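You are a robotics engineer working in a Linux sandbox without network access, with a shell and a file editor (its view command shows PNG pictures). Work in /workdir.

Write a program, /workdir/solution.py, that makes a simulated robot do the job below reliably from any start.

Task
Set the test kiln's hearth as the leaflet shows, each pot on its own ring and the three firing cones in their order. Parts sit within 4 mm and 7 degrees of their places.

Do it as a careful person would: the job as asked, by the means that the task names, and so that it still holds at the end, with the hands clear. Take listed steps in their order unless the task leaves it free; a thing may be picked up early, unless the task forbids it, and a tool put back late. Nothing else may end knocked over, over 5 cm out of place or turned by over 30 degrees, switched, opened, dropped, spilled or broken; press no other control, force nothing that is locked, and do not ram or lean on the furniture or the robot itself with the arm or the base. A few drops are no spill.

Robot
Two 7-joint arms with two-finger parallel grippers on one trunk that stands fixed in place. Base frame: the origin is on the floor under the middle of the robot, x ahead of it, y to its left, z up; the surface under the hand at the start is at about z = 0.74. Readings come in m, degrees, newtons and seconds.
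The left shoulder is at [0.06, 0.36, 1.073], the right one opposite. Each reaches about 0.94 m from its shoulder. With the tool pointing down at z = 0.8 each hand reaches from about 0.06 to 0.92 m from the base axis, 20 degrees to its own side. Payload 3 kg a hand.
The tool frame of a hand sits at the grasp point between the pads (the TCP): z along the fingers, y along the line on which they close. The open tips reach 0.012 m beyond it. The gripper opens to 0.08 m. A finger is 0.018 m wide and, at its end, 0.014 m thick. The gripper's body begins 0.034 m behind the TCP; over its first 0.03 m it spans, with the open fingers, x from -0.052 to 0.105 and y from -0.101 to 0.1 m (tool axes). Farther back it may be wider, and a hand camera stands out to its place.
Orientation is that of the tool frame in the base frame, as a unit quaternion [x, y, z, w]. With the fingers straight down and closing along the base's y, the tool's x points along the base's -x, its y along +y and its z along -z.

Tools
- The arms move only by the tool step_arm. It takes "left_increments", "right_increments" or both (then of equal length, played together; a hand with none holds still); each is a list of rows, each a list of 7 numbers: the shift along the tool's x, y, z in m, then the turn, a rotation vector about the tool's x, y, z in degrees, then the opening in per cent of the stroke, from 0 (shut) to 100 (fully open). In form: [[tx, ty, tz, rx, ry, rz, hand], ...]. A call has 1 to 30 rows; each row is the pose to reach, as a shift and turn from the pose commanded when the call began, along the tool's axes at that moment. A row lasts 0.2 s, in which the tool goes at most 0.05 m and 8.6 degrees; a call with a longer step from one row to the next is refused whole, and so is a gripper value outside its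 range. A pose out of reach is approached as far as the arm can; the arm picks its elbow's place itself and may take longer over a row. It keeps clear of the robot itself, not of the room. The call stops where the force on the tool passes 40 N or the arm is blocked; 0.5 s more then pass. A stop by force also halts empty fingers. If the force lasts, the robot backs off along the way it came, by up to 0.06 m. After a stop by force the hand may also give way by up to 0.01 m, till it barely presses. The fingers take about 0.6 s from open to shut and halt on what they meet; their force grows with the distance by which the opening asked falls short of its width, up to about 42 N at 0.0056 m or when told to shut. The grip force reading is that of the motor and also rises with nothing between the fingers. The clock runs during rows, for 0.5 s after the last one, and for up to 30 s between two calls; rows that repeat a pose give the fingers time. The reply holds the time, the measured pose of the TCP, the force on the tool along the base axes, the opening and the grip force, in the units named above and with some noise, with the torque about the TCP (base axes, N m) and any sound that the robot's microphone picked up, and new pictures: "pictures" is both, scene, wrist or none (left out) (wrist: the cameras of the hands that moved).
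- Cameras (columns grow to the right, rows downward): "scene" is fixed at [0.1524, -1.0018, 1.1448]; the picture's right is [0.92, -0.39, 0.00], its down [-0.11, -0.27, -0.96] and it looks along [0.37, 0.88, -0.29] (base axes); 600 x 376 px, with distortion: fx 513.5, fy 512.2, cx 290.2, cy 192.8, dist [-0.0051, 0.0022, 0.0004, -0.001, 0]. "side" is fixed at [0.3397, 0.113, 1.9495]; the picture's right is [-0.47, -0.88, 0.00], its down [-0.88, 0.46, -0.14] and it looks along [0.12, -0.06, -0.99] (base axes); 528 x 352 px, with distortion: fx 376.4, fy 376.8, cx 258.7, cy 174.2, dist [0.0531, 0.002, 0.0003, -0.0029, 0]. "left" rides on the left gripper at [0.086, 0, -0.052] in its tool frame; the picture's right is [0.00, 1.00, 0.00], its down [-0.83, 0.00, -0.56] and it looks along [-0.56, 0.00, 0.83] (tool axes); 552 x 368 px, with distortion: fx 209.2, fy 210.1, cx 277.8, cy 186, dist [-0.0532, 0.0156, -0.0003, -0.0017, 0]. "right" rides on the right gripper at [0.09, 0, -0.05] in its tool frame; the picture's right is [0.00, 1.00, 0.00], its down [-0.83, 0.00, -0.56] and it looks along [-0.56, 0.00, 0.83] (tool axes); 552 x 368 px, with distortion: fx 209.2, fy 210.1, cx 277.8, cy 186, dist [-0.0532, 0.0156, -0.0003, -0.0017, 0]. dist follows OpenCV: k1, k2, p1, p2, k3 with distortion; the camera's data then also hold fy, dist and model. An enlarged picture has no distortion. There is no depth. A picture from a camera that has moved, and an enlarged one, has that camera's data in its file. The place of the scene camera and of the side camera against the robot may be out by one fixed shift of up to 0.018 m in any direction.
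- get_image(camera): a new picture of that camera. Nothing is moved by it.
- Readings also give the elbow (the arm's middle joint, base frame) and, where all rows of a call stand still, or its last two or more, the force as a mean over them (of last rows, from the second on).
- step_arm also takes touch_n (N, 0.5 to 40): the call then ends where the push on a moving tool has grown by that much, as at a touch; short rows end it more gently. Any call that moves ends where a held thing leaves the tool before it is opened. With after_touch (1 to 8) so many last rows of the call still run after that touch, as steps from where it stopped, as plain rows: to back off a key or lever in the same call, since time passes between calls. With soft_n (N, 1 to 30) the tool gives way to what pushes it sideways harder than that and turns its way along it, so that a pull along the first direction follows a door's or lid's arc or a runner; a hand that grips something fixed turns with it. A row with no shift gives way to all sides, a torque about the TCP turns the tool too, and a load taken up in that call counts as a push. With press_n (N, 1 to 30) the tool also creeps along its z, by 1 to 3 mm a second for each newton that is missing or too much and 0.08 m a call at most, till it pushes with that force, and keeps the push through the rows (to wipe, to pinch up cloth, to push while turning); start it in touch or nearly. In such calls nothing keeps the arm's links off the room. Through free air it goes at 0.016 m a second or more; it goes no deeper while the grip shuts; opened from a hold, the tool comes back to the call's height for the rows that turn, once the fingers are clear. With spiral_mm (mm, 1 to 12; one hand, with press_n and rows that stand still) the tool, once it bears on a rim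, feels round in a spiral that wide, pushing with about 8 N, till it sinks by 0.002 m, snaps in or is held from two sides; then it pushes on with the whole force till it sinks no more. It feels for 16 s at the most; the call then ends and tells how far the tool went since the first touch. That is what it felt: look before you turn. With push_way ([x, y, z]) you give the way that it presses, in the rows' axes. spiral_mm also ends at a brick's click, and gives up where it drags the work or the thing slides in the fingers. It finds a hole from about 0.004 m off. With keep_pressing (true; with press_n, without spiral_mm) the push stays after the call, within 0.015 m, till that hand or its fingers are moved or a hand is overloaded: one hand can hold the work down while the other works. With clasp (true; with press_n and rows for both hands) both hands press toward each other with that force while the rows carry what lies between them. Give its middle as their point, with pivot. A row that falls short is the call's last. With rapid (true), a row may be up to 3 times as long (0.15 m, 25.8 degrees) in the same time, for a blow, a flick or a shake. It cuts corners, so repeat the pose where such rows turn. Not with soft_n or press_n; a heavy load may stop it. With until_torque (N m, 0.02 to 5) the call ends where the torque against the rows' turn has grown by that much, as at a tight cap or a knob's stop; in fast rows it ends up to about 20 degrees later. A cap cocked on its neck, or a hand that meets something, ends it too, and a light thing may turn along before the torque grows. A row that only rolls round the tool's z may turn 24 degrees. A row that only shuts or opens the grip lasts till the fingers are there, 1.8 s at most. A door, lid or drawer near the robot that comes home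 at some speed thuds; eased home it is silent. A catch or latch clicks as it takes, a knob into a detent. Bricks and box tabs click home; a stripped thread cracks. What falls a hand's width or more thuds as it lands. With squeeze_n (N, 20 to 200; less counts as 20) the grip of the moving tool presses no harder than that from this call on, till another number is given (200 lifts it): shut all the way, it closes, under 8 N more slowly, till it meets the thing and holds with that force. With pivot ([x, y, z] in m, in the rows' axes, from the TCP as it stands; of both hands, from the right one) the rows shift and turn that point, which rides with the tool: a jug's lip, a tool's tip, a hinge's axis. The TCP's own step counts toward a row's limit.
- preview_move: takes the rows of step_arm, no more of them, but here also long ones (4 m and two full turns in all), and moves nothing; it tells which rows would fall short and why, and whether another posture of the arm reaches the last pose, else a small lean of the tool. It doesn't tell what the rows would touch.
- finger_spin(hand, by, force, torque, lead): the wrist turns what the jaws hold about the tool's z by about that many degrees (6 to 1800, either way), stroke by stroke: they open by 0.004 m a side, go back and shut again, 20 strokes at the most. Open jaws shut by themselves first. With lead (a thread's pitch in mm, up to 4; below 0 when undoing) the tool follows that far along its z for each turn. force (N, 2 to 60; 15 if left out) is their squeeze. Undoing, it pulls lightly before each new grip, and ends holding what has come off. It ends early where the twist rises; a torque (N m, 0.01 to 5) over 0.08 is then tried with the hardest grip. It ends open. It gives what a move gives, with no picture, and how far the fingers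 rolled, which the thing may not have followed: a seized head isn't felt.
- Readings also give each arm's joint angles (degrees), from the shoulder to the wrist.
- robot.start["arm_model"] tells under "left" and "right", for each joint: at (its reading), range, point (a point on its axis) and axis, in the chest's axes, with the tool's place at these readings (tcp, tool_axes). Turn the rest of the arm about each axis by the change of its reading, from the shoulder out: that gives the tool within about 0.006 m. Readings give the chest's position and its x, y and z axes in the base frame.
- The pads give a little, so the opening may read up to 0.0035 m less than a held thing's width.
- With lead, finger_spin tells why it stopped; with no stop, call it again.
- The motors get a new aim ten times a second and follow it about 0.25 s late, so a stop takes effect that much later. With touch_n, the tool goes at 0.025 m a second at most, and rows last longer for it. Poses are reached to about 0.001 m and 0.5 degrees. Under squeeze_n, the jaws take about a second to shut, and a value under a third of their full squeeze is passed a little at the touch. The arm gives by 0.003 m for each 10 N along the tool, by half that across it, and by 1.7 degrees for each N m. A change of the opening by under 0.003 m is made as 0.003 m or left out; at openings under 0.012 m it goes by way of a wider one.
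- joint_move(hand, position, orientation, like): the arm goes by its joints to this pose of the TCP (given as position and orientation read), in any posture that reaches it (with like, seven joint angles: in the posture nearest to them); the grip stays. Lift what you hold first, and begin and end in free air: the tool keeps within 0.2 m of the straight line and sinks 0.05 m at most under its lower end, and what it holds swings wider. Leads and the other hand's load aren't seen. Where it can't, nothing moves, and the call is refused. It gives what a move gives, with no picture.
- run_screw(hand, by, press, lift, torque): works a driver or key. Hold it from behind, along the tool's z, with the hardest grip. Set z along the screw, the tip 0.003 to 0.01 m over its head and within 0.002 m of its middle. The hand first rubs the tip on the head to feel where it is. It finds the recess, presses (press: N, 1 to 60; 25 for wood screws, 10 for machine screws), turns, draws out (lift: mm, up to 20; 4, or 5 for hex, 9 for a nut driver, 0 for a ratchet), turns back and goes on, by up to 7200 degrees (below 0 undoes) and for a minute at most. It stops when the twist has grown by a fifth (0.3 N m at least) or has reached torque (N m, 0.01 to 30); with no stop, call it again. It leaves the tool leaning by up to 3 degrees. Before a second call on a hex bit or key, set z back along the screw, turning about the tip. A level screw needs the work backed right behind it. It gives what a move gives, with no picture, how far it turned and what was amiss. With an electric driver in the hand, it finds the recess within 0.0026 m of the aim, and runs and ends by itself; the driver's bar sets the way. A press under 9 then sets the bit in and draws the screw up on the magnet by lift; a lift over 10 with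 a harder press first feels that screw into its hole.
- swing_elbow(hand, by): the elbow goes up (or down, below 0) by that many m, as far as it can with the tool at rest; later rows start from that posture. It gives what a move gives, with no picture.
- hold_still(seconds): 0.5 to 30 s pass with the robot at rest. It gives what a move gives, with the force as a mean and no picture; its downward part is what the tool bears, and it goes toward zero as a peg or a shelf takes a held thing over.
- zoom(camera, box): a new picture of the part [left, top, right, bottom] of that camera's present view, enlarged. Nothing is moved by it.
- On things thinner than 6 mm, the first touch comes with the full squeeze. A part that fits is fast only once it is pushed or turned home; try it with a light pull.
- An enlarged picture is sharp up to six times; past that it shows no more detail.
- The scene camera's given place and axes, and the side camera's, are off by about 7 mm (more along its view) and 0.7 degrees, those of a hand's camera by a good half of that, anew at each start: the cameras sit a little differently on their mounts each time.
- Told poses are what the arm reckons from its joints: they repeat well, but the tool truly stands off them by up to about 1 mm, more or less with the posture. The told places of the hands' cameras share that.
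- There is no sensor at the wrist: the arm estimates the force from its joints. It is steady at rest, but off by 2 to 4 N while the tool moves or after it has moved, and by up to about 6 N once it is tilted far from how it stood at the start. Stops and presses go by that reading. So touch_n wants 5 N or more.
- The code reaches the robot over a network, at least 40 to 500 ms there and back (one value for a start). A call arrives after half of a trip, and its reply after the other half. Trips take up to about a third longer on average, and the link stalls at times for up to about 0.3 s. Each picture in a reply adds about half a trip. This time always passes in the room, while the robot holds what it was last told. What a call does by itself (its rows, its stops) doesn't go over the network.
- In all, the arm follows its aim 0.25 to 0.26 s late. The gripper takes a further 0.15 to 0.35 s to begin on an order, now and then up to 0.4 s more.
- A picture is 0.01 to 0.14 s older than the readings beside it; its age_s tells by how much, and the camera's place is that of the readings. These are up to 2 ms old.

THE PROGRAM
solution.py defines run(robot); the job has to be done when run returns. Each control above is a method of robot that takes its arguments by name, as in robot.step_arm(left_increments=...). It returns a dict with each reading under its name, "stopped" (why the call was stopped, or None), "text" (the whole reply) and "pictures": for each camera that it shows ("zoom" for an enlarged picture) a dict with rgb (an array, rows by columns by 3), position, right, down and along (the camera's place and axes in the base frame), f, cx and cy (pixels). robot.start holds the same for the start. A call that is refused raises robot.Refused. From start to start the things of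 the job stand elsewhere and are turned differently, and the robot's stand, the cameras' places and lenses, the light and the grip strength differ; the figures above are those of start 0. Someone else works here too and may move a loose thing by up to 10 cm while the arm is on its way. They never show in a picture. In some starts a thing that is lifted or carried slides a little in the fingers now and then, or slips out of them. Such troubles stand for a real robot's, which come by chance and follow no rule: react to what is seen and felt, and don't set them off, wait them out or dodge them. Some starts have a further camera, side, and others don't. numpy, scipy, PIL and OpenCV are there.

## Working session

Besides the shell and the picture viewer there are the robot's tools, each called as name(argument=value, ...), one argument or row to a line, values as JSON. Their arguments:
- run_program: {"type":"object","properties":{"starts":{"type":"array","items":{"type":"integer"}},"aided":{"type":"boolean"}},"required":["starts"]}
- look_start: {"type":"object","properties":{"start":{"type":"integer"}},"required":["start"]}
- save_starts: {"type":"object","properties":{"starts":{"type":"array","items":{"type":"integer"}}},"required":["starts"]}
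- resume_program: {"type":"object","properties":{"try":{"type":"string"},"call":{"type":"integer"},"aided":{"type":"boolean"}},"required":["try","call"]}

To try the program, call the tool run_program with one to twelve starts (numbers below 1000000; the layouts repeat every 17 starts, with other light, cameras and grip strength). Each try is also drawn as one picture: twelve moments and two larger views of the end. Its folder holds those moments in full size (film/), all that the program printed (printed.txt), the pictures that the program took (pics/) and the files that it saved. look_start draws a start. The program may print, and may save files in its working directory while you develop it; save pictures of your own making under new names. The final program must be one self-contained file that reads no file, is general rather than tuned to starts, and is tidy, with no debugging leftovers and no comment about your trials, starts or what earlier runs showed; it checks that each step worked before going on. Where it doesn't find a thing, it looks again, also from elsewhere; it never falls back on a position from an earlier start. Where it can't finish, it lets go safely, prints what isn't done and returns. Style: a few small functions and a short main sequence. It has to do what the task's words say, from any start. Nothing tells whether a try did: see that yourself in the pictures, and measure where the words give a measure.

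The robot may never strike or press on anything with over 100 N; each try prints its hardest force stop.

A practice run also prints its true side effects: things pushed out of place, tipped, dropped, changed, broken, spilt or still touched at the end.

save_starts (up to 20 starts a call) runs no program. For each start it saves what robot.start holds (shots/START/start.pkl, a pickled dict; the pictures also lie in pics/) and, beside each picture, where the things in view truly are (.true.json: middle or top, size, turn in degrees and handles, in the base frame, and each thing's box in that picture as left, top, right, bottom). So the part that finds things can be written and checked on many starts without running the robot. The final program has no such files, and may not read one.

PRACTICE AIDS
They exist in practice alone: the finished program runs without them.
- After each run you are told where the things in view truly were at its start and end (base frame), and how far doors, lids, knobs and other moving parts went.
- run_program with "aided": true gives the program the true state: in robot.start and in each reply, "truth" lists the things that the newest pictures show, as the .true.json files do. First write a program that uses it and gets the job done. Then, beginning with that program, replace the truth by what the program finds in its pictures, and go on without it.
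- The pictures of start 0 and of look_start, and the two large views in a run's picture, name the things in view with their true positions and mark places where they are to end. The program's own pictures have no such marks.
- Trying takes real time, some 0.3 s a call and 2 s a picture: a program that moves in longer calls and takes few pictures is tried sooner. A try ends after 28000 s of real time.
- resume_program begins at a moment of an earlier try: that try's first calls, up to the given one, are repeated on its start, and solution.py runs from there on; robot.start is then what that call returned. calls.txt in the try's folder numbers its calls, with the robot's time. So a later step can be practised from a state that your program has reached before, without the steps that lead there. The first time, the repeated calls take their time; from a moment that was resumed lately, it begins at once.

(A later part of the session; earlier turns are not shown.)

```bash
cd /workdir; cat src/e_*.py src/f_*.py src/z_*.py
```

```text
# ---------------------------------------------------------------- getting to know the bench

WHOLE_BENCH = (0.27, 0.68)         # how far from the hearth things may stand


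def within_reach(arm, pose):
    while arm.stretch(pose) > 0.68:
        pose = pose + 0.01 * (arm.shoulder - pose.at) * (1, 1, 0)
    return pose


def viewpoint(arm, target, distance, swing=0, lean=0):
    """A pose in reach from which the hand's camera faces the target."""
    pose = pointing(target, arm.bearing(target) + swing * arm.sign, lean)
    return within_reach(arm, pose + -pose.axes @ (arm.camera['position'] + distance * arm.camera['along']))


def parking(arm):
    return pointing((0.45, 0.42 * arm.sign, 1.08))


def overview(arm, yaw=0):
    """Poses from which a hand's camera takes in its side of the bench."""
    return [within_reach(arm, pointing((x, y * arm.sign, 1.08), yaw * arm.sign, lean)) for x, y, lean in (
        (0.50, 0.42, -10), (0.68, 0.40, -15), (0.52, 0.10, -10), (0.66, 0.10, -15))]


def pictures_from(arm, poses, *zoom):
    """Pictures from the poses, after which the hand is parked."""
    views = []
    for pose in poses:
        arm.go(pose)
        views.append(arm.look(*zoom))
    arm.go(arm.pose + max(1.08 - arm.pose.at[2], 0) * UP, parking(arm))
    arm.straighten()
    return views


def first_look(arms, hearth):
    """Each hand in turn pictures its side of the bench and then the hearth from all round."""
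    wide, close = [], []
    for arm in arms:
        pictures_from(arm, [])
    for arm in arms:
        wide += pictures_from(arm, overview(arm))
        guesses = search(hearth.moved(Pose(np.array([0.68, 0, BENCH]))), wide[-4:], (0.25, 0.25), cell=0.004)
        if not guesses:
            raise Trouble('the hearth was not found')
        hearth.set(guesses[0][1])
        middle = hearth.spot((0, 0))
        close += pictures_from(arm, [viewpoint(arm, middle, *how) for how in (
            (0.28, 90, 0), (0.26, 40, -20), (0.33, 0, 15), (0.26, -60, -10), (0.28, -130, 0))], middle, 0.11)
    calibrate(arms, wide + close, hearth)
    return wide


def calibrate(arms, views, hearth):
    """Finds how each camera sits on its hand, and the hearth's place, from the rings in all views."""
    sightings = []
    for view in views:
        seen = hearth.moved(hearth)
        if fit(seen, [view], (20, 20, 14, 0, 0, 3)) > 0.4 and fit(seen, [view], (2, 2, 2, 1, 1, 1)) > 0.6:
            trace = Trace(seen, view, view.clear(), 0.001)
            offsets, strength = trace.peaks()
            sightings.append((trace, offsets, np.sqrt(strength)))
    if any(sum(trace.view.lens is arm.lens for trace, _, _ in sightings) < 4 for arm in arms):
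        raise Trouble("the hearth's rings were not seen well enough to calibrate the cameras")

    def misfit(x):
        for k, arm in enumerate(arms):
            arm.lens.mount[:] = x[4 + 9 * k:13 + 9 * k]
        hearth.set(Pose(x[:3], spin(x[3] * UP)))
        priors = np.r_[(x[2] - BENCH) / 0.0001, x[4:] / np.tile(np.repeat([0.006, 0.007, 0.0007], 3), len(arms))]
        return np.concatenate([weight * (trace.shifts(hearth) - offsets) / 0.0013 for trace, offsets, weight in sightings] + [priors])
    x = least_squares(misfit, np.r_[hearth.at, np.radians(hearth.yaw), np.zeros(9 * len(arms))], x_scale=0.001).x
    misfit(least_squares(misfit, x, x_scale=0.001, loss='soft_l1', f_scale=0.6).x)


def room_heights(views, things):
    """Tall wherever the bench's top is not seen (kiln, leaflet, wall) and where the kiln's handles stand out,
    but level beyond the bench's open front and right edges; and the corner where these meet."""
    grid = CORNER + CELL * np.dstack(np.indices(CELLS))
    free = plan_view(views, [view.clear() for view in views], 'bench', grid, BENCH)[0] > 0.6
    free = cv2.morphologyEx(free.astype(np.uint8), cv2.MORPH_OPEN, disc(0.005))
    front, right = np.argmax(free.sum(1) * CELL > 0.6), np.argmax(free.sum(0) * CELL > 0.2)
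    covered = Relief(0, things).widened[max(MARGINS)] > 0
    tall = cv2.morphologyEx(((free == 0) & ~covered).astype(np.uint8), cv2.MORPH_OPEN, disc(0.03))
    tall[:front + 14] = tall[front + 14]
    tall[:, :right + 14] = tall[:, [right + 14]]
    cores = (cv2.distanceTransform(tall, cv2.DIST_L2, 5) * CELL > 0.14) * (1 - tall[0])
    tall = cv2.dilate(tall, disc(0.005)) | cv2.dilate(cores, np.ones((int(0.09 / CELL), int(0.4 / CELL))))
    return np.where(tall, BENCH + 0.34, BENCH).astype(np.float32), grid[front, right]


def cone_in(rack, colour, views):
    """The cone of that colour, in the rack's hole where most of that colour stands."""
    def seen(hole):
        points = np.array([[rack.spot(hole, z) for z in (0.025, 0.035, 0.045)]])
        return sum(sample(view.like(colour), view.project(points)).sum() for view in views)
    return Thing(rack.spot(max(RACK_HOLES, key=seen), CONE_FOOT), rack.axes, colour + ' cone', CONE, colour)


# ---------------------------------------------------------------- the bench and what is known of it

class Bench:
    """The two arms, the things as they were last seen, and the goal of each part in the leaflet's order."""

    def __init__(self, robot):
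        self.arms = [Arm(robot, side) for side in SIDES]
        self.hearth = part('hearth', HEARTH, 'brick')
        self.things, self.goals = [self.hearth], {}
        self.room, self.corner = BENCH, CORNER
        self.stops = []            # where an arm has met something or fallen short

    def others(self, *left_out):
        return [thing for thing in self.things if thing not in left_out]

    def relief(self, *left_out):
        return Relief(self.room, self.others(*left_out))

    def named(self, name):
        return [thing for thing in self.things if thing.name == name]

    def to_do(self):
        return [thing for thing, goal in self.goals.items() if not seated(thing, goal, 1.25)]

    def arm_for(self, thing):
        return self.arms[int(thing.at[1] < self.hearth.at[1])]

    def socket(self, pose):
        """The thing into whose hole this pose goes and that hole, or None."""
        return next(((thing, hole) for thing in self.things for hole in thing.shape.holes
                     if np.linalg.norm((thing.spot(hole) - pose.at)[:2]) < 0.007
                     and 0.002 < pose.at[2] - thing.at[2] < thing.shape.height), None)

    def park(self):
        """Takes both hands out of the way; one that still holds something first lowers it till it rests."""
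        for arm in sorted(self.arms, key=lambda arm: -arm.pose.axes[2, 2]):
            if arm.load:
                arm.go(arm.pose + (BENCH - arm.load.points[:, 2].min() - 0.005) * UP, step=0.005, touch_n=6)
                arm.set_grip(min(arm.opening + 0.012, WIDE_OPEN))
            if np.linalg.norm(arm.pose.at - parking(arm).at) > 0.01:
                with suppress(OutOfReach):
                    self.travel(arm, parking(arm))
                arm.straighten()

    def face(self, arm, pose):
        """Brings an open hand as near as it gets to a pose from which it is to look."""
        with suppress(OutOfReach):
            self.travel(arm, pose, grip=WIDE_OPEN)

    def travel(self, arm, end, grip=None):
        """Up, across and down, no higher than hand and load need to clear everything."""
        relief, start = self.relief(arm.load), arm.pose
        carried = finger_points(max(arm.opening, grip or 0))
        if arm.load:
            carried = np.r_[carried, start.inverse().world(surface(arm.load))]
        level = max(pose.at[2] + relief.depth(np.r_[arm_points(arm, pose), pose.world(carried)], 0.010) + 0.015
                    for pose in [start] + arm.between(start, end, 0.012))
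        above = [pose + max(min(level, 1.12) - pose.at[2], 0) * UP for pose in (start, end)]
        if arm.load and not arm.can_reach(*above, end):
            raise OutOfReach(arm, end, 'would fall short')
        if above[0].at[2] > start.at[2] + 0.002:
            arm.go(above[0], step=0.02)
        arm.go(above[1], grip=grip, step=0.03 if arm.load else 0.045)
        if above[1].at[2] > end.at[2]:
            arm.go(end, step=0.02)

    def survey(self):
        views = first_look(self.arms, self.hearth)
        wanted = [part('three-ring shelf', MIDDLE_SHELF, 'white'), part('top shelf', TOP_SHELF, 'white')]
        wanted += [part(colour + ' cup', CUP, colour) for colour in ('yellow', 'red', 'white')]
        wanted += [part(colour + ' bottle', BOTTLE, colour) for colour in ('green', 'blue', 'black')]
        wanted += [part('short prop', SHORT_PROP, 'brown') for _ in PINS] + [part('jar', JAR, 'brown')]
        wanted += [part('tall prop', TALL_PROP, 'tan') for _ in PINS] + [part('lid', LID, 'brown')]
        wanted += [part('rack', RACK, 'tan'), part('cone holder', HOLDER, 'brick')]
        yaws = [-50, 50]
        for thing in wanted:
            while not find(thing, [Pose(self.hearth.at + STAND.height * thing.shelf * UP)], views, WHOLE_BENCH, self.things):
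                if not yaws:
                    raise Trouble(f'the {thing.name} was not found')
                yaw = yaws.pop()
                views += [view for arm in self.arms for view in pictures_from(arm, overview(arm, yaw))]
            self.things.append(thing)
        self.things += [Thing(shelf.at - STAND.height * UP, shelf.axes, 'stand', STAND) for shelf in wanted[:2]]
        self.things += [cone_in(*self.named('rack'), colour, views) for colour in CONE_COLOURS]
        self.room, self.corner = room_heights(views, self.things)

    def sight(self, arm, thing, play=None, frame=None, least=0.62, trust=0):
        """Looks for the thing in an enlarged picture. It is there if the share least of its features is found,
        and the place that is measured is taken over from the share trust on."""
        view = arm.look(thing.middle, 0.6 * max(thing.shape.height, 2 * thing.shape.radius) + 0.012)
        seen, known = thing.moved(thing), self.others(thing)
        share = fit(seen, [view], play, known, frame)
        there = share > least and not view.coloured(seen, 'bench', known) > 0.3
        if there and share > trust:
            thing.set(seen)
        return there

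    def centred(self, arm, pose):
        """The pose itself or, if it goes into a hole, the pose in that hole as it is seen now."""
        if not (pose.upright and self.socket(pose)):
            return pose
        thing, hole = self.socket(pose)
        if not self.sight(arm, thing, trust=0.85):
            raise Lost(thing, 'is not where it was')
        return Pose(np.r_[thing.spot(hole)[:2], pose.at[2]], pose.axes)

    def review(self, arm):
        """Sees that the loose things in view still stand where they stood."""
        view = arm.look()
        for thing in self.others(self.hearth):
            if thing.at[2] < BENCH + 0.002 and thing.colour and view.coloured(thing, 'bench', self.others(thing)) > 0.5:
                raise Lost(thing, 'has been moved')

    def resting(self, thing):
        """The poses in which a thing may have come to rest about its last place: on any top or in a hole, at any tilt."""
        if thing.shape not in GRIPS:
            return [Pose(np.r_[thing.at[:2], BENCH + STAND.height * thing.shelf])]
        near = [other for other in self.others(thing) if other.shape.flat and gaps(thing.at * (1, 1, 0), other) < 0.06]
        levels = [BENCH] + [other.spot((0, 0))[2] for other in near]
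        levels += [other.at[2] + CONE_FOOT for other in near if other.shape.holes and thing.shape is CONE]
        levels += [self.goals[thing].at[2]] * bool(gaps(thing.at * (1, 1, 0), self.hearth) < 0.06)
        ways = [thing.shape.tilted(tilt) for tilt in range(0, 181, 18)] + [BOTTLE.tilted(90, 45)] * (thing.shape is BOTTLE)
        return [way + np.r_[thing.at[:2], level] for level in set(np.round(levels, 3)) for way in ways]

    def look_for(self, thing):
        """Finds a thing anew: from several sides of where it was last, then all over the bench."""
        self.park()
        arm, poses, views = self.arm_for(thing), self.resting(thing), []
        riders = {rider: thing.inverse() @ rider for rider in self.things if thing in (self.socket(rider) or ())}
        target = np.r_[thing.at[:2], max(pose.at[2] for pose in poses if pose.upright)]
        rounds = [([(arm, viewpoint(arm, target, 0.24, swing, -10)) for swing in (0, 70, -75, -130)], (0.13, 0.13)),
                  ([(arm, pose) for arm in self.arms for pose in overview(arm) + [parking(arm)]], (0.4, 0.9))]
        for stations, span in rounds:
            relief = self.relief()
            for arm, pose in stations:
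                self.face(arm, pose + max(relief.depth(arm_points(arm, pose), 0.016) + 0.06, 0) * UP)
                views.append(arm.look())
            if find(thing, poses, views, span, self.others(thing, *riders)):
                for rider, seat in riders.items():
                    rider.set(thing @ seat)
                return
        raise Trouble(f'the {thing.name} was not found again')

    def inspect(self, parts):
        """Measures the parts of one level once more, from a second side where one is hidden."""
        target = self.hearth.spot((0, 0), min(thing.middle[2] for thing in parts) - BENCH)
        for arm in self.arms[::-1]:
            if parts:
                self.park()
                self.face(arm, viewpoint(arm, target, 0.24, 0, -10))
                parts = [thing for thing in parts if not self.sight(arm, thing)]
        for thing in parts:
            self.look_for(thing)


def run(robot):
    bench = Bench(robot)
    try:
        bench.survey()
        bench.goals = leaflet(bench)
        parts = list(bench.goals)
        middle, top = (k for k, thing in enumerate(parts) if thing.shelf)
        for level in (parts[:middle], parts[middle:top], parts[top:]):
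            set_level(bench, level)
    except Exception as trouble:
        print(f'Stopped because {trouble}. Not set:', ', '.join(thing.name for thing in bench.to_do()) or 'all parts')
    with suppress(Trouble, robot.Refused):
        bench.park()
```

```bash
cd /workdir; cat src/g_*.py
```

```text
# ---------------------------------------------------------------- handling the small parts

class NoWay(Trouble):
    """No grasp has room."""

    def __init__(self, thing):
        super().__init__(f'no way was found to take the {thing.name} to its place')


def seated(thing, goal, slack=1.0):
    twist = wrap(thing.yaw - goal.yaw, thing.shape.period) if thing.shape.period else 0
    return thing.upright and np.linalg.norm(thing.at - goal.at) < 0.0028 * slack and abs(twist) < 4.5 * slack


def over(thing, tool, gap):
    """The tool raised, with the fingers sliding past the thing, till their tips are that far clear of it."""
    way = unit(UP - tool.axes[2, 1] * tool.axes[:, 1])
    return tool + ((thing.points @ way).max() - (tool.world(finger_points(0.02)) @ way).min() + gap) * way


def choose(bench, thing, goal):
    """The best plan that the arm can carry out and that keeps away from where it has met something."""
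    for plan in plans(bench.arms, bench.relief(thing), thing, goal)[:8]:
        ends = thing @ plan.pick, goal @ plan.place
        met = any(stop.arm is plan.arm and alike(stop.pose, end, 0.08, 18) for stop in bench.stops for end in ends)
        if not met and plan.arm.can_reach(*(end + rise * UP for end in ends for rise in (0.08, 0, 0.08))):
            return plan
    raise NoWay(thing)


def approach(bench, arm, thing, above, opening):
    """Brings the hand to a pose above the thing, checking the things around, and measures it from there."""
    bench.travel(arm, above + max(BENCH + 0.16 - above.at[2], 0) * UP, grip=opening)
    bench.review(arm)
    arm.go(above, step=0.025)
    thing.set(bench.centred(arm, thing))
    if not bench.sight(arm, thing, (1.5, 1.5, 0, 0, 0, 3) if thing.upright and bench.socket(thing) else None):
        raise Lost(thing, 'is not where it was')


def take(bench, plan, thing):
    arm, grip = plan.arm, plan.grip
    approach(bench, arm, thing, over(thing, thing @ plan.pick, 0.02), grip.width + grip.spare)
    tool = thing @ plan.pick
    across, clear = tool.axes[:, 1], over(thing, tool, 0.004)
    for shift in (0, 0.0015, -0.0015):
        arm.go(clear + shift * across, step=0.008)
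        arm.go(tool + shift * across, step=0.005, touch_n=7)
        if arm.pose.at[2] < tool.at[2] + 0.003:
            break
    else:
        raise Lost(thing, 'was in the way of the fingers')
    arm.set_grip(0, squeeze_n=20 if thing.shape is CONE else 200)
    if abs(arm.opening - grip.width) > 0.004:
        arm.set_grip(grip.width + grip.spare)
        raise Lost(thing, 'was missed by the fingers')
    thing.set(thing + (arm.pose.at - tool.at) @ across * across)
    arm.load = thing


def feel_held(bench, plan):
    """Measures how the load sits in the fingers; from the side the camera can't tell."""
    thing = plan.arm.load
    if not plan.sideways:
        bench.sight(plan.arm, thing, (6, 2, 8, 2, 8, 5 * bool(thing.shape.period)), plan.arm.pose, trust=0.9)


def put(bench, plan, goal):
    """Sets the load down on the goal and lets go. Returns whether it sits there."""
    arm, thing = plan.arm, plan.arm.load
    turning, on_bench = plan.place @ plan.pick.inverse(), thing.moved(goal).points[:, 2].min() < BENCH + 0.003
    engages, hover = (0, 0.03) if on_bench else (ENGAGES.get(thing.shape, 0), 0.014)
    press = 0.006 if on_bench else 0.003 if thing.shape is CONE else -0.0005       # a shelf would tip under a push

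    def tool(height):
        return goal @ turning @ thing.inverse() @ arm.pose + height * UP
    bench.travel(arm, tool(engages + hover))
    goal = bench.centred(arm, goal)
    feel_held(bench, plan)
    for attempt, shift in enumerate([(0, 0), (0, 0), *0.0018 * compass(4), *0.003 * compass(6)]):
        arm.settle(tool(engages + 0.003) + np.r_[shift, 0], 0.0005 if thing.shape is CONE else 0.001)
        arm.go(arm.pose + (goal.at[2] - thing.at[2] - press) * UP, step=0.0012, touch_n=6)
        if thing.at[2] < goal.at[2] + 0.004 or (attempt and not engages):
            break
        arm.go(arm.pose + 0.014 * UP, step=0.005)
        feel_held(bench, plan)
    else:
        raise Trouble(f'the {thing.name} would not go into its place')
    thing.set(goal @ turning)
    if not let_go(bench, plan, thing):
        bench.look_for(thing)
    return seated(thing, goal)


def let_go(bench, plan, thing):
    """Opens the fingers and lifts them off; a part that clings to a pad is set down again.
    Returns whether the part is then seen standing there."""
    arm, low = plan.arm, plan.arm.pose
    for wider, deeper in ((0, 0.004), (0.008, 0.006), (0.016, 0.008)):
        arm.set_grip(plan.grip.width + min(plan.grip.spare, 0.012) + wider)
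        arm.go(over(thing, low, 0.02), step=0.008)
        if plan.sideways or not thing.upright:
            return False
        if bench.sight(arm, thing):
            return True
        if not bench.sight(arm, thing.moved(thing + (arm.pose.at - low.at)), (6, 12, 8, 12, 12, 0), arm.pose, least=0.5):
            return False
        arm.go(low + -deeper * UP, step=0.005, touch_n=6)
    return False


def transfer(bench, thing, goal):
    """Takes the thing to the goal, or back to where it stood if that fails. Returns whether it sits on the goal."""
    plan = choose(bench, thing, goal)
    take(bench, plan, thing)
    origin = Pose(thing.at, thing.axes)
    try:
        return put(bench, plan, goal)
    finally:
        if plan.arm.load:
            put(bench, replace(plan, place=plan.pick), origin)


# ---------------------------------------------------------------- handling the shelves

def lay_shelf(bench, shelf, goal):
    """Levers the shelf off its stand and lays it on the props, or back on its stand if that fails."""
    arm = bench.arm_for(shelf)
    bench.face(arm, viewpoint(arm, shelf.middle, 0.27, 0, -10))
    bench.review(arm)
    if not bench.sight(arm, shelf, (6, 6, 0, 0, 0, 4)):
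        raise Lost(shelf, 'is not where it was')
    ways = shelf_plans(arm, bench.room, bench.others(shelf), shelf, goal)
    if not ways:
        raise NoWay(shelf)
    plan = ways[min(sum(stop.arm is arm for stop in bench.stops), len(ways) - 1)]
    path, origin = levering(shelf, plan), Pose(shelf.at, shelf.axes)
    try:
        take_shelf(bench, plan, shelf, path)
        return put_shelf(bench, plan, goal)
    finally:
        if arm.load:
            bench.travel(arm, path[-1][0])
            ease_off(arm, path[::-1])
            shelf.set(origin)


def take_shelf(bench, plan, shelf, path):
    arm = plan.arm
    bench.travel(arm, path[0][0] + 0.06 * UP, grip=path[0][1])
    arm.go(path[0][0], step=0.02)
    for k, (pose, opening) in enumerate(path[1:]):
        try:
            arm.go(pose, grip=opening, step=0.005)
        except Blocked:
            ease_off(arm, path[k::-1])
            raise
    with suppress(Blocked):
        arm.go(arm.pose + -0.004 * UP, grip=0, squeeze_n=200)
    arm.set_grip(0)
    if abs(arm.opening - shelf.shape.height) > 0.003:
        ease_off(arm, path[::-1])
        raise Lost(shelf, 'was missed by the fingers')
    outward = arm.sign * shelf.axes[:, 1]
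    shelf.set(arm.pose @ plan.hold.inverse())
    arm.load = shelf
    arm.go(arm.pose + (0.035 * UP + 0.012 * outward), step=0.008)


def ease_off(arm, path):
    """Opens the fingers little by little and draws them off a shelf."""
    for opening in np.arange(arm.opening + 0.005, path[0][1], 0.006):
        arm.set_grip(opening)
    for pose, opening in path:
        with suppress(Blocked):
            arm.go(pose, grip=opening, step=0.008)


def put_shelf(bench, plan, goal):
    """Lowers the held shelf over the pins while the other hand's camera watches it."""
    arm, shelf = plan.arm, plan.arm.load
    watcher = next(other for other in bench.arms if other is not arm)

    def tool(height):
        return landing(goal, arm.sign) @ shelf.inverse() @ arm.pose + height * UP
    bench.travel(arm, tool(0.04))
    bench.face(watcher, viewpoint(watcher, shelf.middle, 0.27, 0, -10))
    for shift in [(0, 0), (0, 0), *0.002 * compass(4)]:
        for play in ((12, 12, 8, 3, 3, 6), (4, 4, 3, 1, 1, 2)):
            if not bench.sight(watcher, shelf, play, least=0.45):
                raise Trouble(f'the {shelf.name} was not seen in the hand')
            arm.go(tool(0.025) + np.r_[shift, 0], step=0.005)
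        arm.go(tool(0.001) + np.r_[shift, 0], step=0.0015, touch_n=7)
        if shelf.at[2] < goal.at[2] + 0.01:
            break
        arm.go(tool(0.028), step=0.005)
    else:
        raise Trouble(f'the {shelf.name} would not go over the pins')
    ease_off(arm, leaving(goal, replace(plan, hold=shelf.inverse() @ arm.pose)))
    shelf.set(goal)
    if not (bench.sight(watcher, shelf, (5, 5, 5, 2, 2, 3), least=0.45) and seated(shelf, goal)):
        raise Trouble(f'the {shelf.name} does not lie on its props')
    return True


# ---------------------------------------------------------------- the job

@contextmanager
def recovering(bench):
    """Finds again what a step has lost, and notes where an arm has met something."""
    try:
        bench.park()
        yield
    except Lost as loss:
        print(loss)
        bench.look_for(loss.thing)
    except Blocked as stop:
        print(stop)
        bench.stops.append(stop)


def bring(bench, thing, goal):
    """Brings the thing to the goal, seeing to whatever is moved, dropped or in the way meanwhile."""
    for _ in range(10):
        with recovering(bench):
            try:
                if thing.fallen:
                    stand_up(bench, thing)
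                elif (lay_shelf if thing.shelf else transfer)(bench, thing, goal):
                    return
            except NoWay:
                if not (tug(bench, thing) or clear_around(bench, thing)):
                    raise
    raise Trouble(f'the {thing.name} would not sit in its place')


def stand_up(bench, thing):
    """Turns a fallen thing back onto its foot or, failing that, lays it where that can be done."""
    for pose in free_spots(bench, thing, bench.others(thing))[:6]:
        with suppress(NoWay):
            return transfer(bench, thing, pose)
    raise NoWay(thing)


def open_bench(bench, thing, reliefs, lanes):
    """Places on the bench with room for the thing, out of the lanes; the nearest first."""
    reach = max(thing.shape.radius, thing.fallen * thing.shape.height / 2) + 0.012
    around = np.c_[np.r_[compass(8) / 2, compass(24)] * reach, np.full(32, 0.001)]
    places = itertools.product(np.arange(bench.corner[0] + reach + 0.008, 1, 0.02), np.arange(bench.corner[1] + 0.1, 0.7, 0.02))
    spots = [Pose(np.array([x, y, BENCH]), turn('z', 37 * k)) for k, (x, y) in enumerate(places)]
    return [spot for spot in sorted(spots, key=lambda spot: np.linalg.norm(spot.at - thing.at))
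            if max(relief.depth(spot.world(around), 0.016) for relief in reliefs) < 0 and gaps(lanes, thing.moved(spot)).min() > 0.025]


def releases(thing):
    """How a thing may be let go on the bench: the cost, its tilt then, and its tilt once it has come to rest.
    One that is upside down is first laid on its side."""
    if not thing.fallen:
        return [(0, 0, 0)]
    if thing.axes[2, 2] < -0.9 and thing.shape is not LID:
        return [(0, 100, 88), (2, 112, 88), (16, 180, 180)]
    rights, lying = RIGHTS[thing.shape], 135 if thing.shape is LID else 88
    return [way for way in ((0, 0, 0), (2, rights / 2, 0), (4, rights, 0), (16, lying, lying)) if way[1] > lying - 90]


def free_spots(bench, thing, later, lanes=np.zeros((1, 3)), worst=np.inf):
    """Poses on the bench, best first, from which the thing can go on when the bench is as in later."""
    now, then, shape = bench.relief(thing), Relief(bench.room, later), thing.shape
    spots = open_bench(bench, thing, (now, then), lanes) if plans(bench.arms, now, thing, thing) else []
    found = []
    for k, spot in enumerate(spots[:600:5]):
        for price, tilt, rest in releases(thing):
            pose, rested = spot @ shape.tilted(tilt), thing.moved(spot @ shape.tilted(rest))
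            there = plans(bench.arms, now, thing, pose)
            onward = there and plans(bench.arms, then, rested, spot @ shape.tilted(releases(rested)[-2][1]) if rest else bench.goals[thing])
            if onward and onward[0].cost < worst:
                price += 10 * np.linalg.norm(spot.at - thing.at) + 100 * bool(rest) * max(0.12 - min(spot.at[:2] - bench.corner), 0)
                found.append((price + there[0].cost + onward[0].cost, pose))
        if any(cost < 5 + 0.6 * k for cost, _ in found):
            break
    if not found:
        raise NoWay(thing)
    return [pose for _, pose in sorted(found, key=lambda way: way[0])]


def tugs(bench, thing):
    """The ways to slide a part a little, under the shut finger tips, to where it can be taken: cost, arm, tool, shift."""
    relief, top = bench.relief(thing), np.r_[thing.middle[:2], thing.points[:, 2].max()]
    tools = [pointing(top, yaw, lean) @ Pose(-0.012 * UP) for yaw in range(0, 360, 15) for lean in (0, -15, 15, 30)]
    across = unit(thing.axes[:, 1] * (1, 1, 0))
    for length, way in itertools.product((0.02, 0.04, 0.06, 0.09), compass(12)):
        shift, shares = length * way @ (across, np.cross(across, UP)), np.linspace(0, 1, round(length / 0.012) + 1)
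        end, rolls = thing.moved(thing + shift), not thing.shape.period and abs(shift @ across) > 0.018
        free = max(relief.depth(surface(thing) + share * shift + 0.002 * UP, 0.003) for share in shares[1:]) < 0
        if free and not rolls and (end.middle[:2] > bench.corner + 0.03).all():
            for onward, arm, tool in itertools.product(plans(bench.arms, relief, end, end)[:1], bench.arms, tools):
                cost = max(relief.cost(arm, tool + share * shift, 0) for share in shares) + 8 * (1 + tool.axes[2, 2])
                yield onward.cost / 2 + cost + 50 * length, arm, tool, shift


def wedged(bench, thing):
    return not any(plan.cost < 18 for plan in plans(bench.arms, bench.relief(thing), thing, thing))


def tug(bench, thing):
    """Slides a low part that is wedged out into the open. Returns whether it did."""
    if not (thing.fallen or thing.shape is HOLDER) or not wedged(bench, thing):
        return False
    for cost, arm, tool, shift in sorted(tugs(bench, thing), key=lambda way: way[0])[:8]:
        if cost < np.inf and arm.can_reach(tool + 0.08 * UP, tool, tool + shift):
            approach(bench, arm, thing, tool + 0.05 * UP, 0)
            arm.go(tool + -0.004 * UP, step=0.004, touch_n=6)
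            with suppress(OutOfReach):
                arm.go(arm.pose + shift, step=0.002, press_n=9)
            thing.set(thing + shift)
            arm.go(arm.pose + 0.03 * UP, step=0.005)
            bench.look_for(thing)
            return True
    return False


def clear_around(bench, thing):
    """Moves the nearest loose part away from the thing. Returns whether there was one."""
    reach = thing.shape.radius + 0.09
    near = [other for other in bench.to_do() if other is not thing and not other.shelf and not bench.socket(other)
            and np.linalg.norm((other.middle - thing.middle)[:2]) < reach + 0.02]
    for other in sorted(near, key=lambda other: np.linalg.norm(other.middle - thing.middle)):
        zone = np.c_[thing.middle[:2] + np.concatenate([share * reach * compass(24) for share in (0.3, 0.65, 1)]), np.zeros(72)]
        with suppress(NoWay):
            bring(bench, other, free_spots(bench, other, bench.others(other), zone)[0])
            return True
    return False


def make_room(bench):
    """Looks ahead through the steps and sets aside what a shelf would hit or the stack would shut in."""
    parts, futures, lanes = bench.to_do(), [], []
    loose = [thing for thing in parts if thing.upright and not thing.shelf and not bench.socket(thing)]
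    for k, thing in enumerate(parts):
        futures.append(bench.others(*parts[:k + 1]) + [earlier.moved(bench.goals[earlier]) for earlier in parts[:k]])
        if thing.shelf:
            fixed = [other for other in futures[k] if other not in loose]
            lanes += [(k, plan.lane) for plan in shelf_plans(bench.arm_for(thing), bench.room, fixed, thing, bench.goals[thing])[:1]]
    for k, thing in enumerate(parts):
        if thing in loose:
            ahead = np.concatenate([lane for when, lane in lanes if when < k] + [np.zeros((1, 3))])
            ways = plans(bench.arms, Relief(bench.room, futures[k]), thing, bench.goals[thing])
            cost = ways[0].cost if ways and gaps(ahead, thing).min() > 0.012 else np.inf
            for _ in range(0 if ways else 3):
                with recovering(bench):
                    if wedged(bench, thing) and not tug(bench, thing):
                        clear_around(bench, thing)
            if cost > 9:
                with suppress(NoWay):
                    bring(bench, thing, free_spots(bench, thing, futures[k], ahead, cost - 2)[0])


def leaflet(bench):
    """The parts in the leaflet's order, each with its place."""
    first = HEARTH.height
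    second = first + 0.088 + MIDDLE_SHELF.height
    third = second + 0.060 + TOP_SHELF.height
    steps = [('tall prop', first, PINS), ('black bottle', first, [BACK_RING]), ('green bottle', first, [LEFT_RING]),
             ('blue bottle', first, [RIGHT_RING]), ('three-ring shelf', second - MIDDLE_SHELF.height, [(0, 0)]),
             ('short prop', second, PINS), ('red cup', second, [BACK_RING]), ('white cup', second, [LEFT_RING]),
             ('yellow cup', second, [RIGHT_RING]), ('top shelf', third - TOP_SHELF.height, [(0, 0)]),
             ('cone holder', third, [HOLDER_FRAME]), ('jar', third, [JAR_RING]), ('lid', third + JAR.height - ENGAGES[LID], [JAR_RING])]
    steps += [(colour + ' cone', third + CONE_FOOT, [np.add(HOLDER_FRAME, hole)]) for colour, hole in zip(CONE_COLOURS, CONE_HOLES)]
    return {thing: Pose(bench.hearth.spot(place, level), bench.hearth.axes) for name, level, places in steps
            for thing, place in zip(sorted(bench.named(name), key=lambda thing: thing.at[1]), places)}


def set_level(bench, parts):
    """Sets the parts that stand on one level, looks them over and sets again what is off."""
    make_room(bench)
    for _ in range(3):
        for thing in parts:
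            if thing in bench.to_do():
                bring(bench, thing, bench.goals[thing])
        bench.inspect([thing for thing in parts if not thing.shelf])
        if not set(parts) & set(bench.to_do()):
            return
    raise Trouble('a level would not stay as it was set')
```

```bash
cd /workdir; cat dev/rig4.py; cat dev/rec.py; cat dev/mk.sh; cat dev/sum.py; for r in runs/044_*; do echo == $r; cat $r/rig.txt 2>/dev/null | cut -c1-200 | head -30; done
```

```text
NAMES = ['pink cone', 'cone holder', 'lid', 'yellow cone', 'cone holder', 'lid', 'green cone']
def set_level(bench, parts):
    rng = np.random.default_rng(int(bench.hearth.at[0] * 1e6)); out = open('rig.txt', 'w'); bad = set()
    for name in NAMES:
        if name in bad: continue
        t = bench.named(name)[0]; home = Pose(t.at, t.axes); dropped = False
        try:
            for _ in range(3):
                with recovering(bench):
                    plan = choose(bench, t, t); arm = plan.arm
                    rel = bench.relief(t); big = t.moved(t); big.shape = HOLDER
                    spots = [s for s in open_bench(bench, big, (rel,), np.zeros((1, 3))) if s.at[0] > bench.corner[0] + 0.1 and s.at[1] > bench.corner[1] + 0.15 and arm.stretch(pointing(s.at + 0.03 * UP)) < 0.65]
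                    if not spots: break
                    take(bench, plan, t)
                    at = spots[0].at + (rng.uniform(0.10, 0.16)) * UP
                    bench.travel(arm, pointing(at, arm.unwound(arm.pose)[5], rng.uniform(15, 30)))
                    arm.set_grip(0.08); dropped = True
                    note('RIG dropped', name, at); break
            if not dropped: continue
            bench.look_for(t); tilt = np.degrees(np.arccos(np.clip(t.axes[2, 2], -1, 1))); c = CALLS[0]
            bring(bench, t, home); res = 'ok'
        except Trouble as e: res = 'FAIL %s' % e; tilt = np.degrees(np.arccos(np.clip(t.axes[2, 2], -1, 1))); bad.add(name)
        print(name, 'tilt %.0f' % tilt, res, CALLS[0], file=out, flush=True)
    raise Trouble('end of the test')


# ---- dev instrumentation
import pickle, time, traceback, os
LOG = []; TRUTH = {}; OUT = open('trace.txt', 'w'); CALLS = [0]; JOINTS = open('joints.txt', 'w')
def note(*a):
    print(CALLS[0], *a, file=OUT, flush=True)
def r1(x): return np.round(np.array(x) * 1000, 1).tolist()
class Spy:
    def __init__(s, r): s.r = r; s.start = r.start; s.Refused = r.Refused
    def __getattr__(s, n):
        def f(**kw):
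            CALLS[0] += 1
            out = getattr(s.r, n)(**kw)
            if out.get('truth'): TRUTH['now'] = out['truth']
            if n == 'preview_move' and 'short' in out['text']: note('   preview:', out['text'][:200])
            if n == 'step_arm':
                h = 'left' if 'left_increments' in kw else 'right'
                if out['stopped']: note('   STOP', out['stopped'][:90], out[h + '_position'], out[h + '_force'], out[h + '_opening'])
                snd = {k: v for k, v in out.items() if 'sound' in k or 'hear' in k}
                if snd: note('   SOUND', snd)
                print(CALLS[0], h, out[h + '_position'], [round(a) for a in out[h + '_joint angles']], out[h + '_elbow'], out[h + '_force'], out[h + '_opening'], file=JOINTS, flush=True)
                TRUTH['elbow'] = max(TRUTH.get('elbow', 0), out['left_elbow'][1])
            return out
        return f
def true_of(thing):
    key = {'three-ring shelf': 'three', 'top shelf': 'top kiln', 'tall prop': 'tall', 'short prop': 'short', 'jar': 'brown', 'lid': 'salt jar lid', 'cone holder': 'cone plaque'}.get(thing.name, thing.name.split()[0])
    c = [t for t in TRUTH.get('now', []) if t['name'].startswith(key) and thing.name.split()[-1].replace('holder', 'plaque') in t['name']]
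    return min(c, key=lambda t: np.linalg.norm(t['centre'] - thing.middle)) if c else None
_look = Arm.look
def _logged(self, at=None, radius=None):
    v = _look(self, at, radius)
    LOG.append(dict(call=CALLS[0], hand=self.side, pose=(self.pose.at, self.pose.axes), opening=self.opening, pic=v.picture, truth=TRUTH.get('now')))
    return v
Arm.look = _logged
_fit = fit
def fit(thing, views, play=None, known=(), frame=None):
    before = thing.moved(thing); share = _fit(thing, views, play, known, frame)
    if len(views) == 1 and LOG and views[0].picture is LOG[-1]['pic'] and 'dist' not in views[0].picture and thing.name != 'hearth':
        LOG[-1].setdefault('fits', []).append(dict(name=thing.name, before=(before.at, before.axes), after=(thing.at, thing.axes), play=play, share=share, frame=frame and (frame.at, frame.axes), known=[(t.name, t.at, t.axes) for t in known]))
        t = true_of(thing)
        note('  fit', thing.name, 'held' if play and play[2] else '', 'share %.2f' % share, 'moved', r1(thing.at - before.at), 'tilt %.1f' % np.degrees(np.arccos(min(1, thing.axes[2, 2]))), 'dyaw %.1f' % wrap(thing.yaw - before.yaw), 'z %.4f' % thing.at[2],
             ('err', r1(thing.middle - t['centre']), t['tilt'], round(wrap(thing.yaw - t['yaw'], 90)) if thing.shape.period else '') if t else '')
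    return share
_move = Arm.go
def _moved(self, *stops, **kw):
    _move(self, *stops, **kw); st = self.reading['stopped']
    e = self.pose.at - stops[-1].at; a = np.degrees(Rotation.from_matrix(self.pose.axes.T @ stops[-1].axes).magnitude())
    if not st and (np.linalg.norm(e) > 0.0045 or a > 1.5): note('   OFF', self.side, r1(e), round(a, 1), 'at', np.round(stops[-1].at, 3), 'stretch %.3f' % self.stretch(stops[-1]), self.reading[self.side + '_joint angles'])
Arm.go = _moved
_grip = Arm.set_grip
def _gripped(self, opening, **kw):
    _grip(self, opening, **kw)
    if opening == 0: note('  shut', self.opening, self.reading[self.side + '_finger_force'], self.reading[self.side + '_force'])
Arm.set_grip = _gripped
_settle = Arm.settle
def _settled(self, pose, within):
    c = CALLS[0]; _settle(self, pose, within); note('  settle', CALLS[0] - c, r1(self.pose.at - pose.at))
Arm.settle = _settled
def _wrap(name, text, after=None):
    f = getattr(Bench, name, None) or globals()[name]
    def g(self, *a, **k):
        note(name, text(self, *a))
        try: r = f(self, *a, **k)
        except Trouble as e:
            note('  !!', type(e).__name__, e); raise
        if after: note('  ->', name, after(self, r, *a))
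        return r
    if hasattr(Bench, name): setattr(Bench, name, g)
    else: globals()[name] = g
def _state(b):
    return dict(things=[(t.name, t.at, t.axes) for t in b.things], mounts={a.side: a.lens.mount.copy() for a in b.arms}, steps=[(b.things.index(t), g.at, g.axes) for t, g in b.goals.items()], corner=b.corner)
STATES = {}
def _start(b, t, g, *a):
    STATES[CALLS[0]] = _state(b); return '%s %s -> %s' % (t.name, np.round(t.at, 3), r1(g.at - b.hearth.at))
def _found(b, r, t):
    tr = true_of(t); return '%s middle %s tilt %.0f' % (t.name, np.round(t.middle, 3), np.degrees(np.arccos(min(1, t.axes[2, 2])))) + (' err %s tilt %s' % (r1(t.middle - tr['centre']), tr['tilt']) if tr else '')
_wrap('bring', _start)
_wrap('take', lambda b, p, t: '%s cost %.1f tips %d pick %s place %s' % (p.arm.side, p.cost, 1000 * p.grip.tips, np.round(p.arm.unwound(t @ p.pick)[3:]), np.round(np.degrees(np.arctan2(-p.place.axes[1, 0], -p.place.axes[0, 0])))))
_wrap('take_shelf', lambda b, p, t, *a: '%s cost %.1f hold %s %s' % (p.arm.side, p.cost, r1(p.hold.at), np.round(p.hold.axes[:, 2], 2)))
_wrap('look_for', lambda b, t: t.name, _found); _wrap('free_spots', lambda b, t, *a: t.name, lambda b, r, *a: '%s tilt %.0f' % (np.round(r[0].at, 3), np.degrees(np.arccos(min(1, r[0].axes[2, 2]))))); _wrap('inspect', lambda b, p: ''); _wrap('clear_around', lambda b, t: t.name); _wrap('tug', lambda b, t: '%s %s' % (t.name, np.round(t.middle, 3)), lambda b, r, t: r)
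_init = Bench.__init__
def _inited(self, robot):
    _init(self, robot); TRUTH['bench'] = self
Bench.__init__ = _inited
_run = run
def run(robot):
    t0 = time.time()
    try: _run(Spy(robot))
    except Exception: print(traceback.format_exc()[-900:])
    b = TRUTH['bench']
    note('end', 'elbow y', TRUTH.get('elbow'), 'hearth', b.hearth.at, 'cpu', round(time.process_time()), 'real', round(time.time() - t0))
    pickle.dump(dict(log=LOG, mounts={a.side: a.lens.mount for a in b.arms}, hearth=(b.hearth.at, b.hearth.axes), states=STATES, room=np.asarray(b.room) > 0.9), open('log.pkl', 'wb'))
#!/bin/bash
cd /workdir; cat src/[a-z]_*.py dev/rec.py $@ > solution.py; python3 -m py_compile solution.py && wc -l solution.py
import sys,glob,re
# short digest of traces: only what is unusual
for d in sorted(glob.glob('/workdir/runs/%s_start*'%sys.argv[1]),key=lambda d:int(d.split('start')[1])):
    print('==',d.split('/')[-1],open(d+'/printed.txt').read().strip().replace('\n',' | ')[:600])
    cur=''
    for l in open(d+'/trace.txt'):
        l=l.strip(); w=l.split()
        if w[1] in('bring',): cur=l[:34]
        show=any(k in l for k in ('!!','OFF','SOUND','free_spot','clear_around','tug','look_for','RIG',' end ')) or ('STOP' in l)
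        m=re.search(r'share ([\d.]+) moved \[(.*?)\] tilt ([\d.]+) dyaw ([-\d.]+)',l)
        if m:
            mv=max(abs(float(x)) for x in m.group(2).split(','))
            show=float(m.group(1))<0.78 or mv>3 or (float(m.group(3))>2.5 and 'shelf' not in l) or abs(float(m.group(4)))>4
            e=re.search(r"'err', \[(.*?)\]",l)
            if e and max(abs(float(x)) for x in e.group(1).split(','))>2.2: show=True
        m=re.search(r'cost ([\d.]+)',l)
        if m and float(m.group(1))>8: show=True
        if show: print('  ',re.sub(r'\s+',' ',l).replace('stopped in row','row').replace('the force on the tool changed by as much as was asked; the','touch')[:175])
== runs/044_start502
pink cone tilt 90 FAIL the pink cone would not sit in its place 299
cone holder tilt 0 ok 346
lid tilt 136 ok 505
yellow cone tilt 90 FAIL the yellow cone would not sit in its place 769
cone holder tilt 0 ok 815
lid tilt 43 FAIL the lid would not sit in its place 1086
green cone tilt 90 FAIL the green cone would not sit in its place 1336
== runs/044_start504
pink cone tilt 90 FAIL the pink cone would not sit in its place 294
cone holder tilt 90 ok 456
lid tilt 0 FAIL the pink cone would not sit in its place 971
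yellow cone tilt 90 FAIL the yellow cone would not sit in its place 1224
== runs/044_start505
pink cone tilt 90 FAIL the pink cone would not sit in its place 301
cone holder tilt 0 ok 346
lid tilt 178 ok 411
yellow cone tilt 90 FAIL the yellow cone would not sit in its place 669
cone holder tilt 90 ok 746
lid tilt 43 FAIL the lid would not sit in its place 974
green cone tilt 90 FAIL the green cone would not sit in its place 1206
== runs/044_start506
pink cone tilt 90 FAIL the pink cone would not sit in its place 215
cone holder tilt 0 ok 265
lid tilt 44 FAIL the lid would not sit in its place 471
yellow cone tilt 90 FAIL the yellow cone would not sit in its place 728
cone holder tilt 0 ok 799
green cone tilt 90 FAIL the green cone would not sit in its place 1121
```

```bash
cd /workdir; sed -n '/RIG dropped pink/,$p' runs/044_start502/trace.txt | head -50 | cut -c1-220; echo; sed -n '/RIG dropped pink/,$p' runs/044_start505/trace.txt | head -24 | cut -c1-220
```

```text
60 RIG dropped pink cone [ 0.60215448 -0.5         0.8891793 ]
60 look_for pink cone
71   -> look_for pink cone middle [ 0.621 -0.453  0.745] tilt 90
71 bring pink cone [ 0.598 -0.473  0.745] -> [-197.7, -126.7, 5.0]
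73 free_spots pink cone
73   !! NoWay no way was found to take the pink cone to its place
73 tug pink cone [ 0.621 -0.453  0.745]
79   fit pink cone  share 1.00 moved [0.2, 0.2, 0.0] tilt 90.0 dyaw -1.3 z 0.7446 
80    STOP stopped in row 15 (right hand): the force on the tool changed by as much as was asked; the [0.6175, -0.452, 0.7653] [-0.5, 2.2, 0.0] 0.0
83 look_for pink cone
96   -> look_for pink cone middle [ 0.596 -0.523  0.745] tilt 90
96   -> tug True
98 free_spots pink cone
98   -> free_spots [ 0.649 -0.538  0.745] tilt 88
99 take right cost 2.5 tips 28 pick [-16.  18.  41.] place 180.0
103   fit pink cone  share 0.93 moved [-0.6, -0.2, 0.0] tilt 90.0 dyaw -0.2 z 0.7446 
106    STOP stopped in row 2 (right hand): the held thing left the tool; the commanded pose is now the [0.604, -0.5141, 0.7616] [-3.4, 4.4, 1.3] 0.0
107   shut 0.0 28.7 [-3.2, 3.8, 0.2]
108   !! Lost the pink cone was missed by the fingers
108 look_for pink cone
119   -> look_for pink cone middle [ 0.595 -0.522  0.745] tilt 90
121 free_spots pink cone
121   -> free_spots [ 0.649 -0.538  0.745] tilt 88
122 take right cost 2.5 tips 28 pick [-16.  18.  41.] place 180.0
126   fit pink cone  share 0.93 moved [-0.3, -0.2, 0.0] tilt 90.0 dyaw -0.4 z 0.7446 
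129    STOP stopped in row 1 (right hand): the held thing left the tool; the commanded pose is now the [0.6052, -0.5145, 0.7615] [-2.7, 3.2, -0.3] 0.0
130   shut 0.0 29.2 [-2.7, 3.1, -1.2]
131   !! Lost the pink cone was missed by the fingers
131 look_for pink cone
142   -> look_for pink cone middle [ 0.596 -0.524  0.745] tilt 90
144 free_spots pink cone
144   -> free_spots [ 0.649 -0.538  0.745] tilt 88
145 take right cost 2.5 tips 28 pick [-15.  19.  39.] place 180.0
149   fit pink cone  share 0.93 moved [-0.5, -0.1, 0.0] tilt 90.0 dyaw -0.2 z 0.7446 
152   shut 0.0 29.2 [0.2, 3.9, 5.8]
153   !! Lost the pink cone was missed by the fingers
153 look_for pink cone
164   -> look_for pink cone middle [ 0.596 -0.524  0.745] tilt 90
166 free_spots pink cone
166   -> free_spots [ 0.649 -0.538  0.745] tilt 88
167 take right cost 2.5 tips 28 pick [-15.  19.  39.] place 180.0
171   fit pink cone  share 0.93 moved [-0.4, -0.2, 0.0] tilt 90.0 dyaw -0.2 z 0.7446 
174    STOP stopped in row 1 (right hand): the force on the tool passed its limit at 40 N (the reading [0.605, -0.5169, 0.7614] [1.6, 4.3, -0.4] 0.0
175   shut 0.0 29.3 [0.6, 4.7, -0.8]
176   !! Lost the pink cone was missed by the fingers
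176 look_for pink cone
187   -> look_for pink cone middle [ 0.597 -0.525  0.745] tilt 90
189 free_spots pink cone
189   -> free_spots [ 0.649 -0.538  0.745] tilt 88
190 take right cost 2.5 tips 28 pick [-15.  19.  38.] place 180.0

61 RIG dropped pink cone [ 0.53215448 -0.46        0.88319348]
61 look_for pink cone
73   -> look_for pink cone middle [ 0.538 -0.43   0.745] tilt 90
73 bring pink cone [ 0.528 -0.458  0.745] -> [-184.9, -91.5, 5.0]
75 free_spots pink cone
75   -> free_spots [ 0.541 -0.53   0.745] tilt 88
76 take right cost 4.0 tips 28 pick [  15.   -6. -110.] place -180.0
80   fit pink cone  share 1.00 moved [1.3, 0.8, 0.0] tilt 90.0 dyaw -0.4 z 0.7446 
83    STOP stopped in row 1 (right hand): the force on the tool passed its limit at 40 N (the reading [0.5422, -0.4219, 0.762] [-1.1, 1.8, 4.6] 0.0
84   shut 0.0 6.3 [-0.3, 0.7, 0.9]
85   !! Lost the pink cone was missed by the fingers
85 look_for pink cone
96   -> look_for pink cone middle [ 0.539 -0.43   0.745] tilt 90
98 free_spots pink cone
98   -> free_spots [ 0.541 -0.53   0.745] tilt 88
99 take right cost 4.0 tips 28 pick [  15.   -5. -110.] place -180.0
103   fit pink cone  share 0.98 moved [0.9, 0.9, 0.0] tilt 90.0 dyaw -0.5 z 0.7446 
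106   shut 0.0 7.9 [1.2, 0.1, 6.8]
107   !! Lost the pink cone was missed by the fingers
107 look_for pink cone
108    OFF right [-1.8, 1.1, -4.2] 0.0 at [ 0.544 -0.423  0.783] stretch 0.411 [-16.6, 24.4, 8.9, 137.5, 39.1, 19.3, 64.3]
118   -> look_for pink cone middle [ 0.542 -0.433  0.745] tilt 90
120 free_spots pink cone
120   -> free_spots [ 0.612 -0.552  0.745] tilt 88
```

```bash
cd /workdir; cat dev/t23.py; cat dev/sub.py; cp -r src dev/src_v7
```

```text
# re-run look_for's find on logged pictures
from load import *
import re,time
def tilt_of(p): return np.degrees(np.arccos(np.clip(p.axes[2,2],-1,1)))
for run in sys.argv[1:]:
    d='/workdir/runs/'+run; D=loadrun(d); T=open(d+'/trace.txt').read().split('\n'); last=None
    for l in T:
        m=re.match(r'(\d+) look_for (.*)',l)
        if m: last=(int(m.group(1)),m.group(2))
        m=re.match(r'(\d+)\s+-> look_for .*? middle \[(.*?)\] tilt (\d+)(.*)',l)
        if m and last[1] in ('lid','cone holder'):
            c0,c1=last[0],int(m.group(1)); b=bench_at(D,max(c1,min(D['states']))); t=b.named(last[1])[0]; mid=np.array([float(x) for x in m.group(2).split()])
            t.set(Pose(np.r_[mid[:2]+(0.01,-0.013),BENCH])); V=mkviews([x for x in D['log'] if c0<x['call']<=c1],D['mounts'])
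            if not V: continue
            r=find(t,b.resting(t),V,(0.13,0.13),b.others(t))
            print(run,c1,last[1],'was',m.group(3),m.group(4),'now %.2f tilt %.0f'%(r,tilt_of(t)),t.axes[:,2].round(2),(1000*(t.middle-mid)).round(1),flush=True)
def sub(p,*pairs):
    s=open(p).read()
    for a,b in pairs:
        assert s.count(a)==1,(p,s.count(a),a)
        s=s.replace(a,b)
    open(p,'w').write(s)
```

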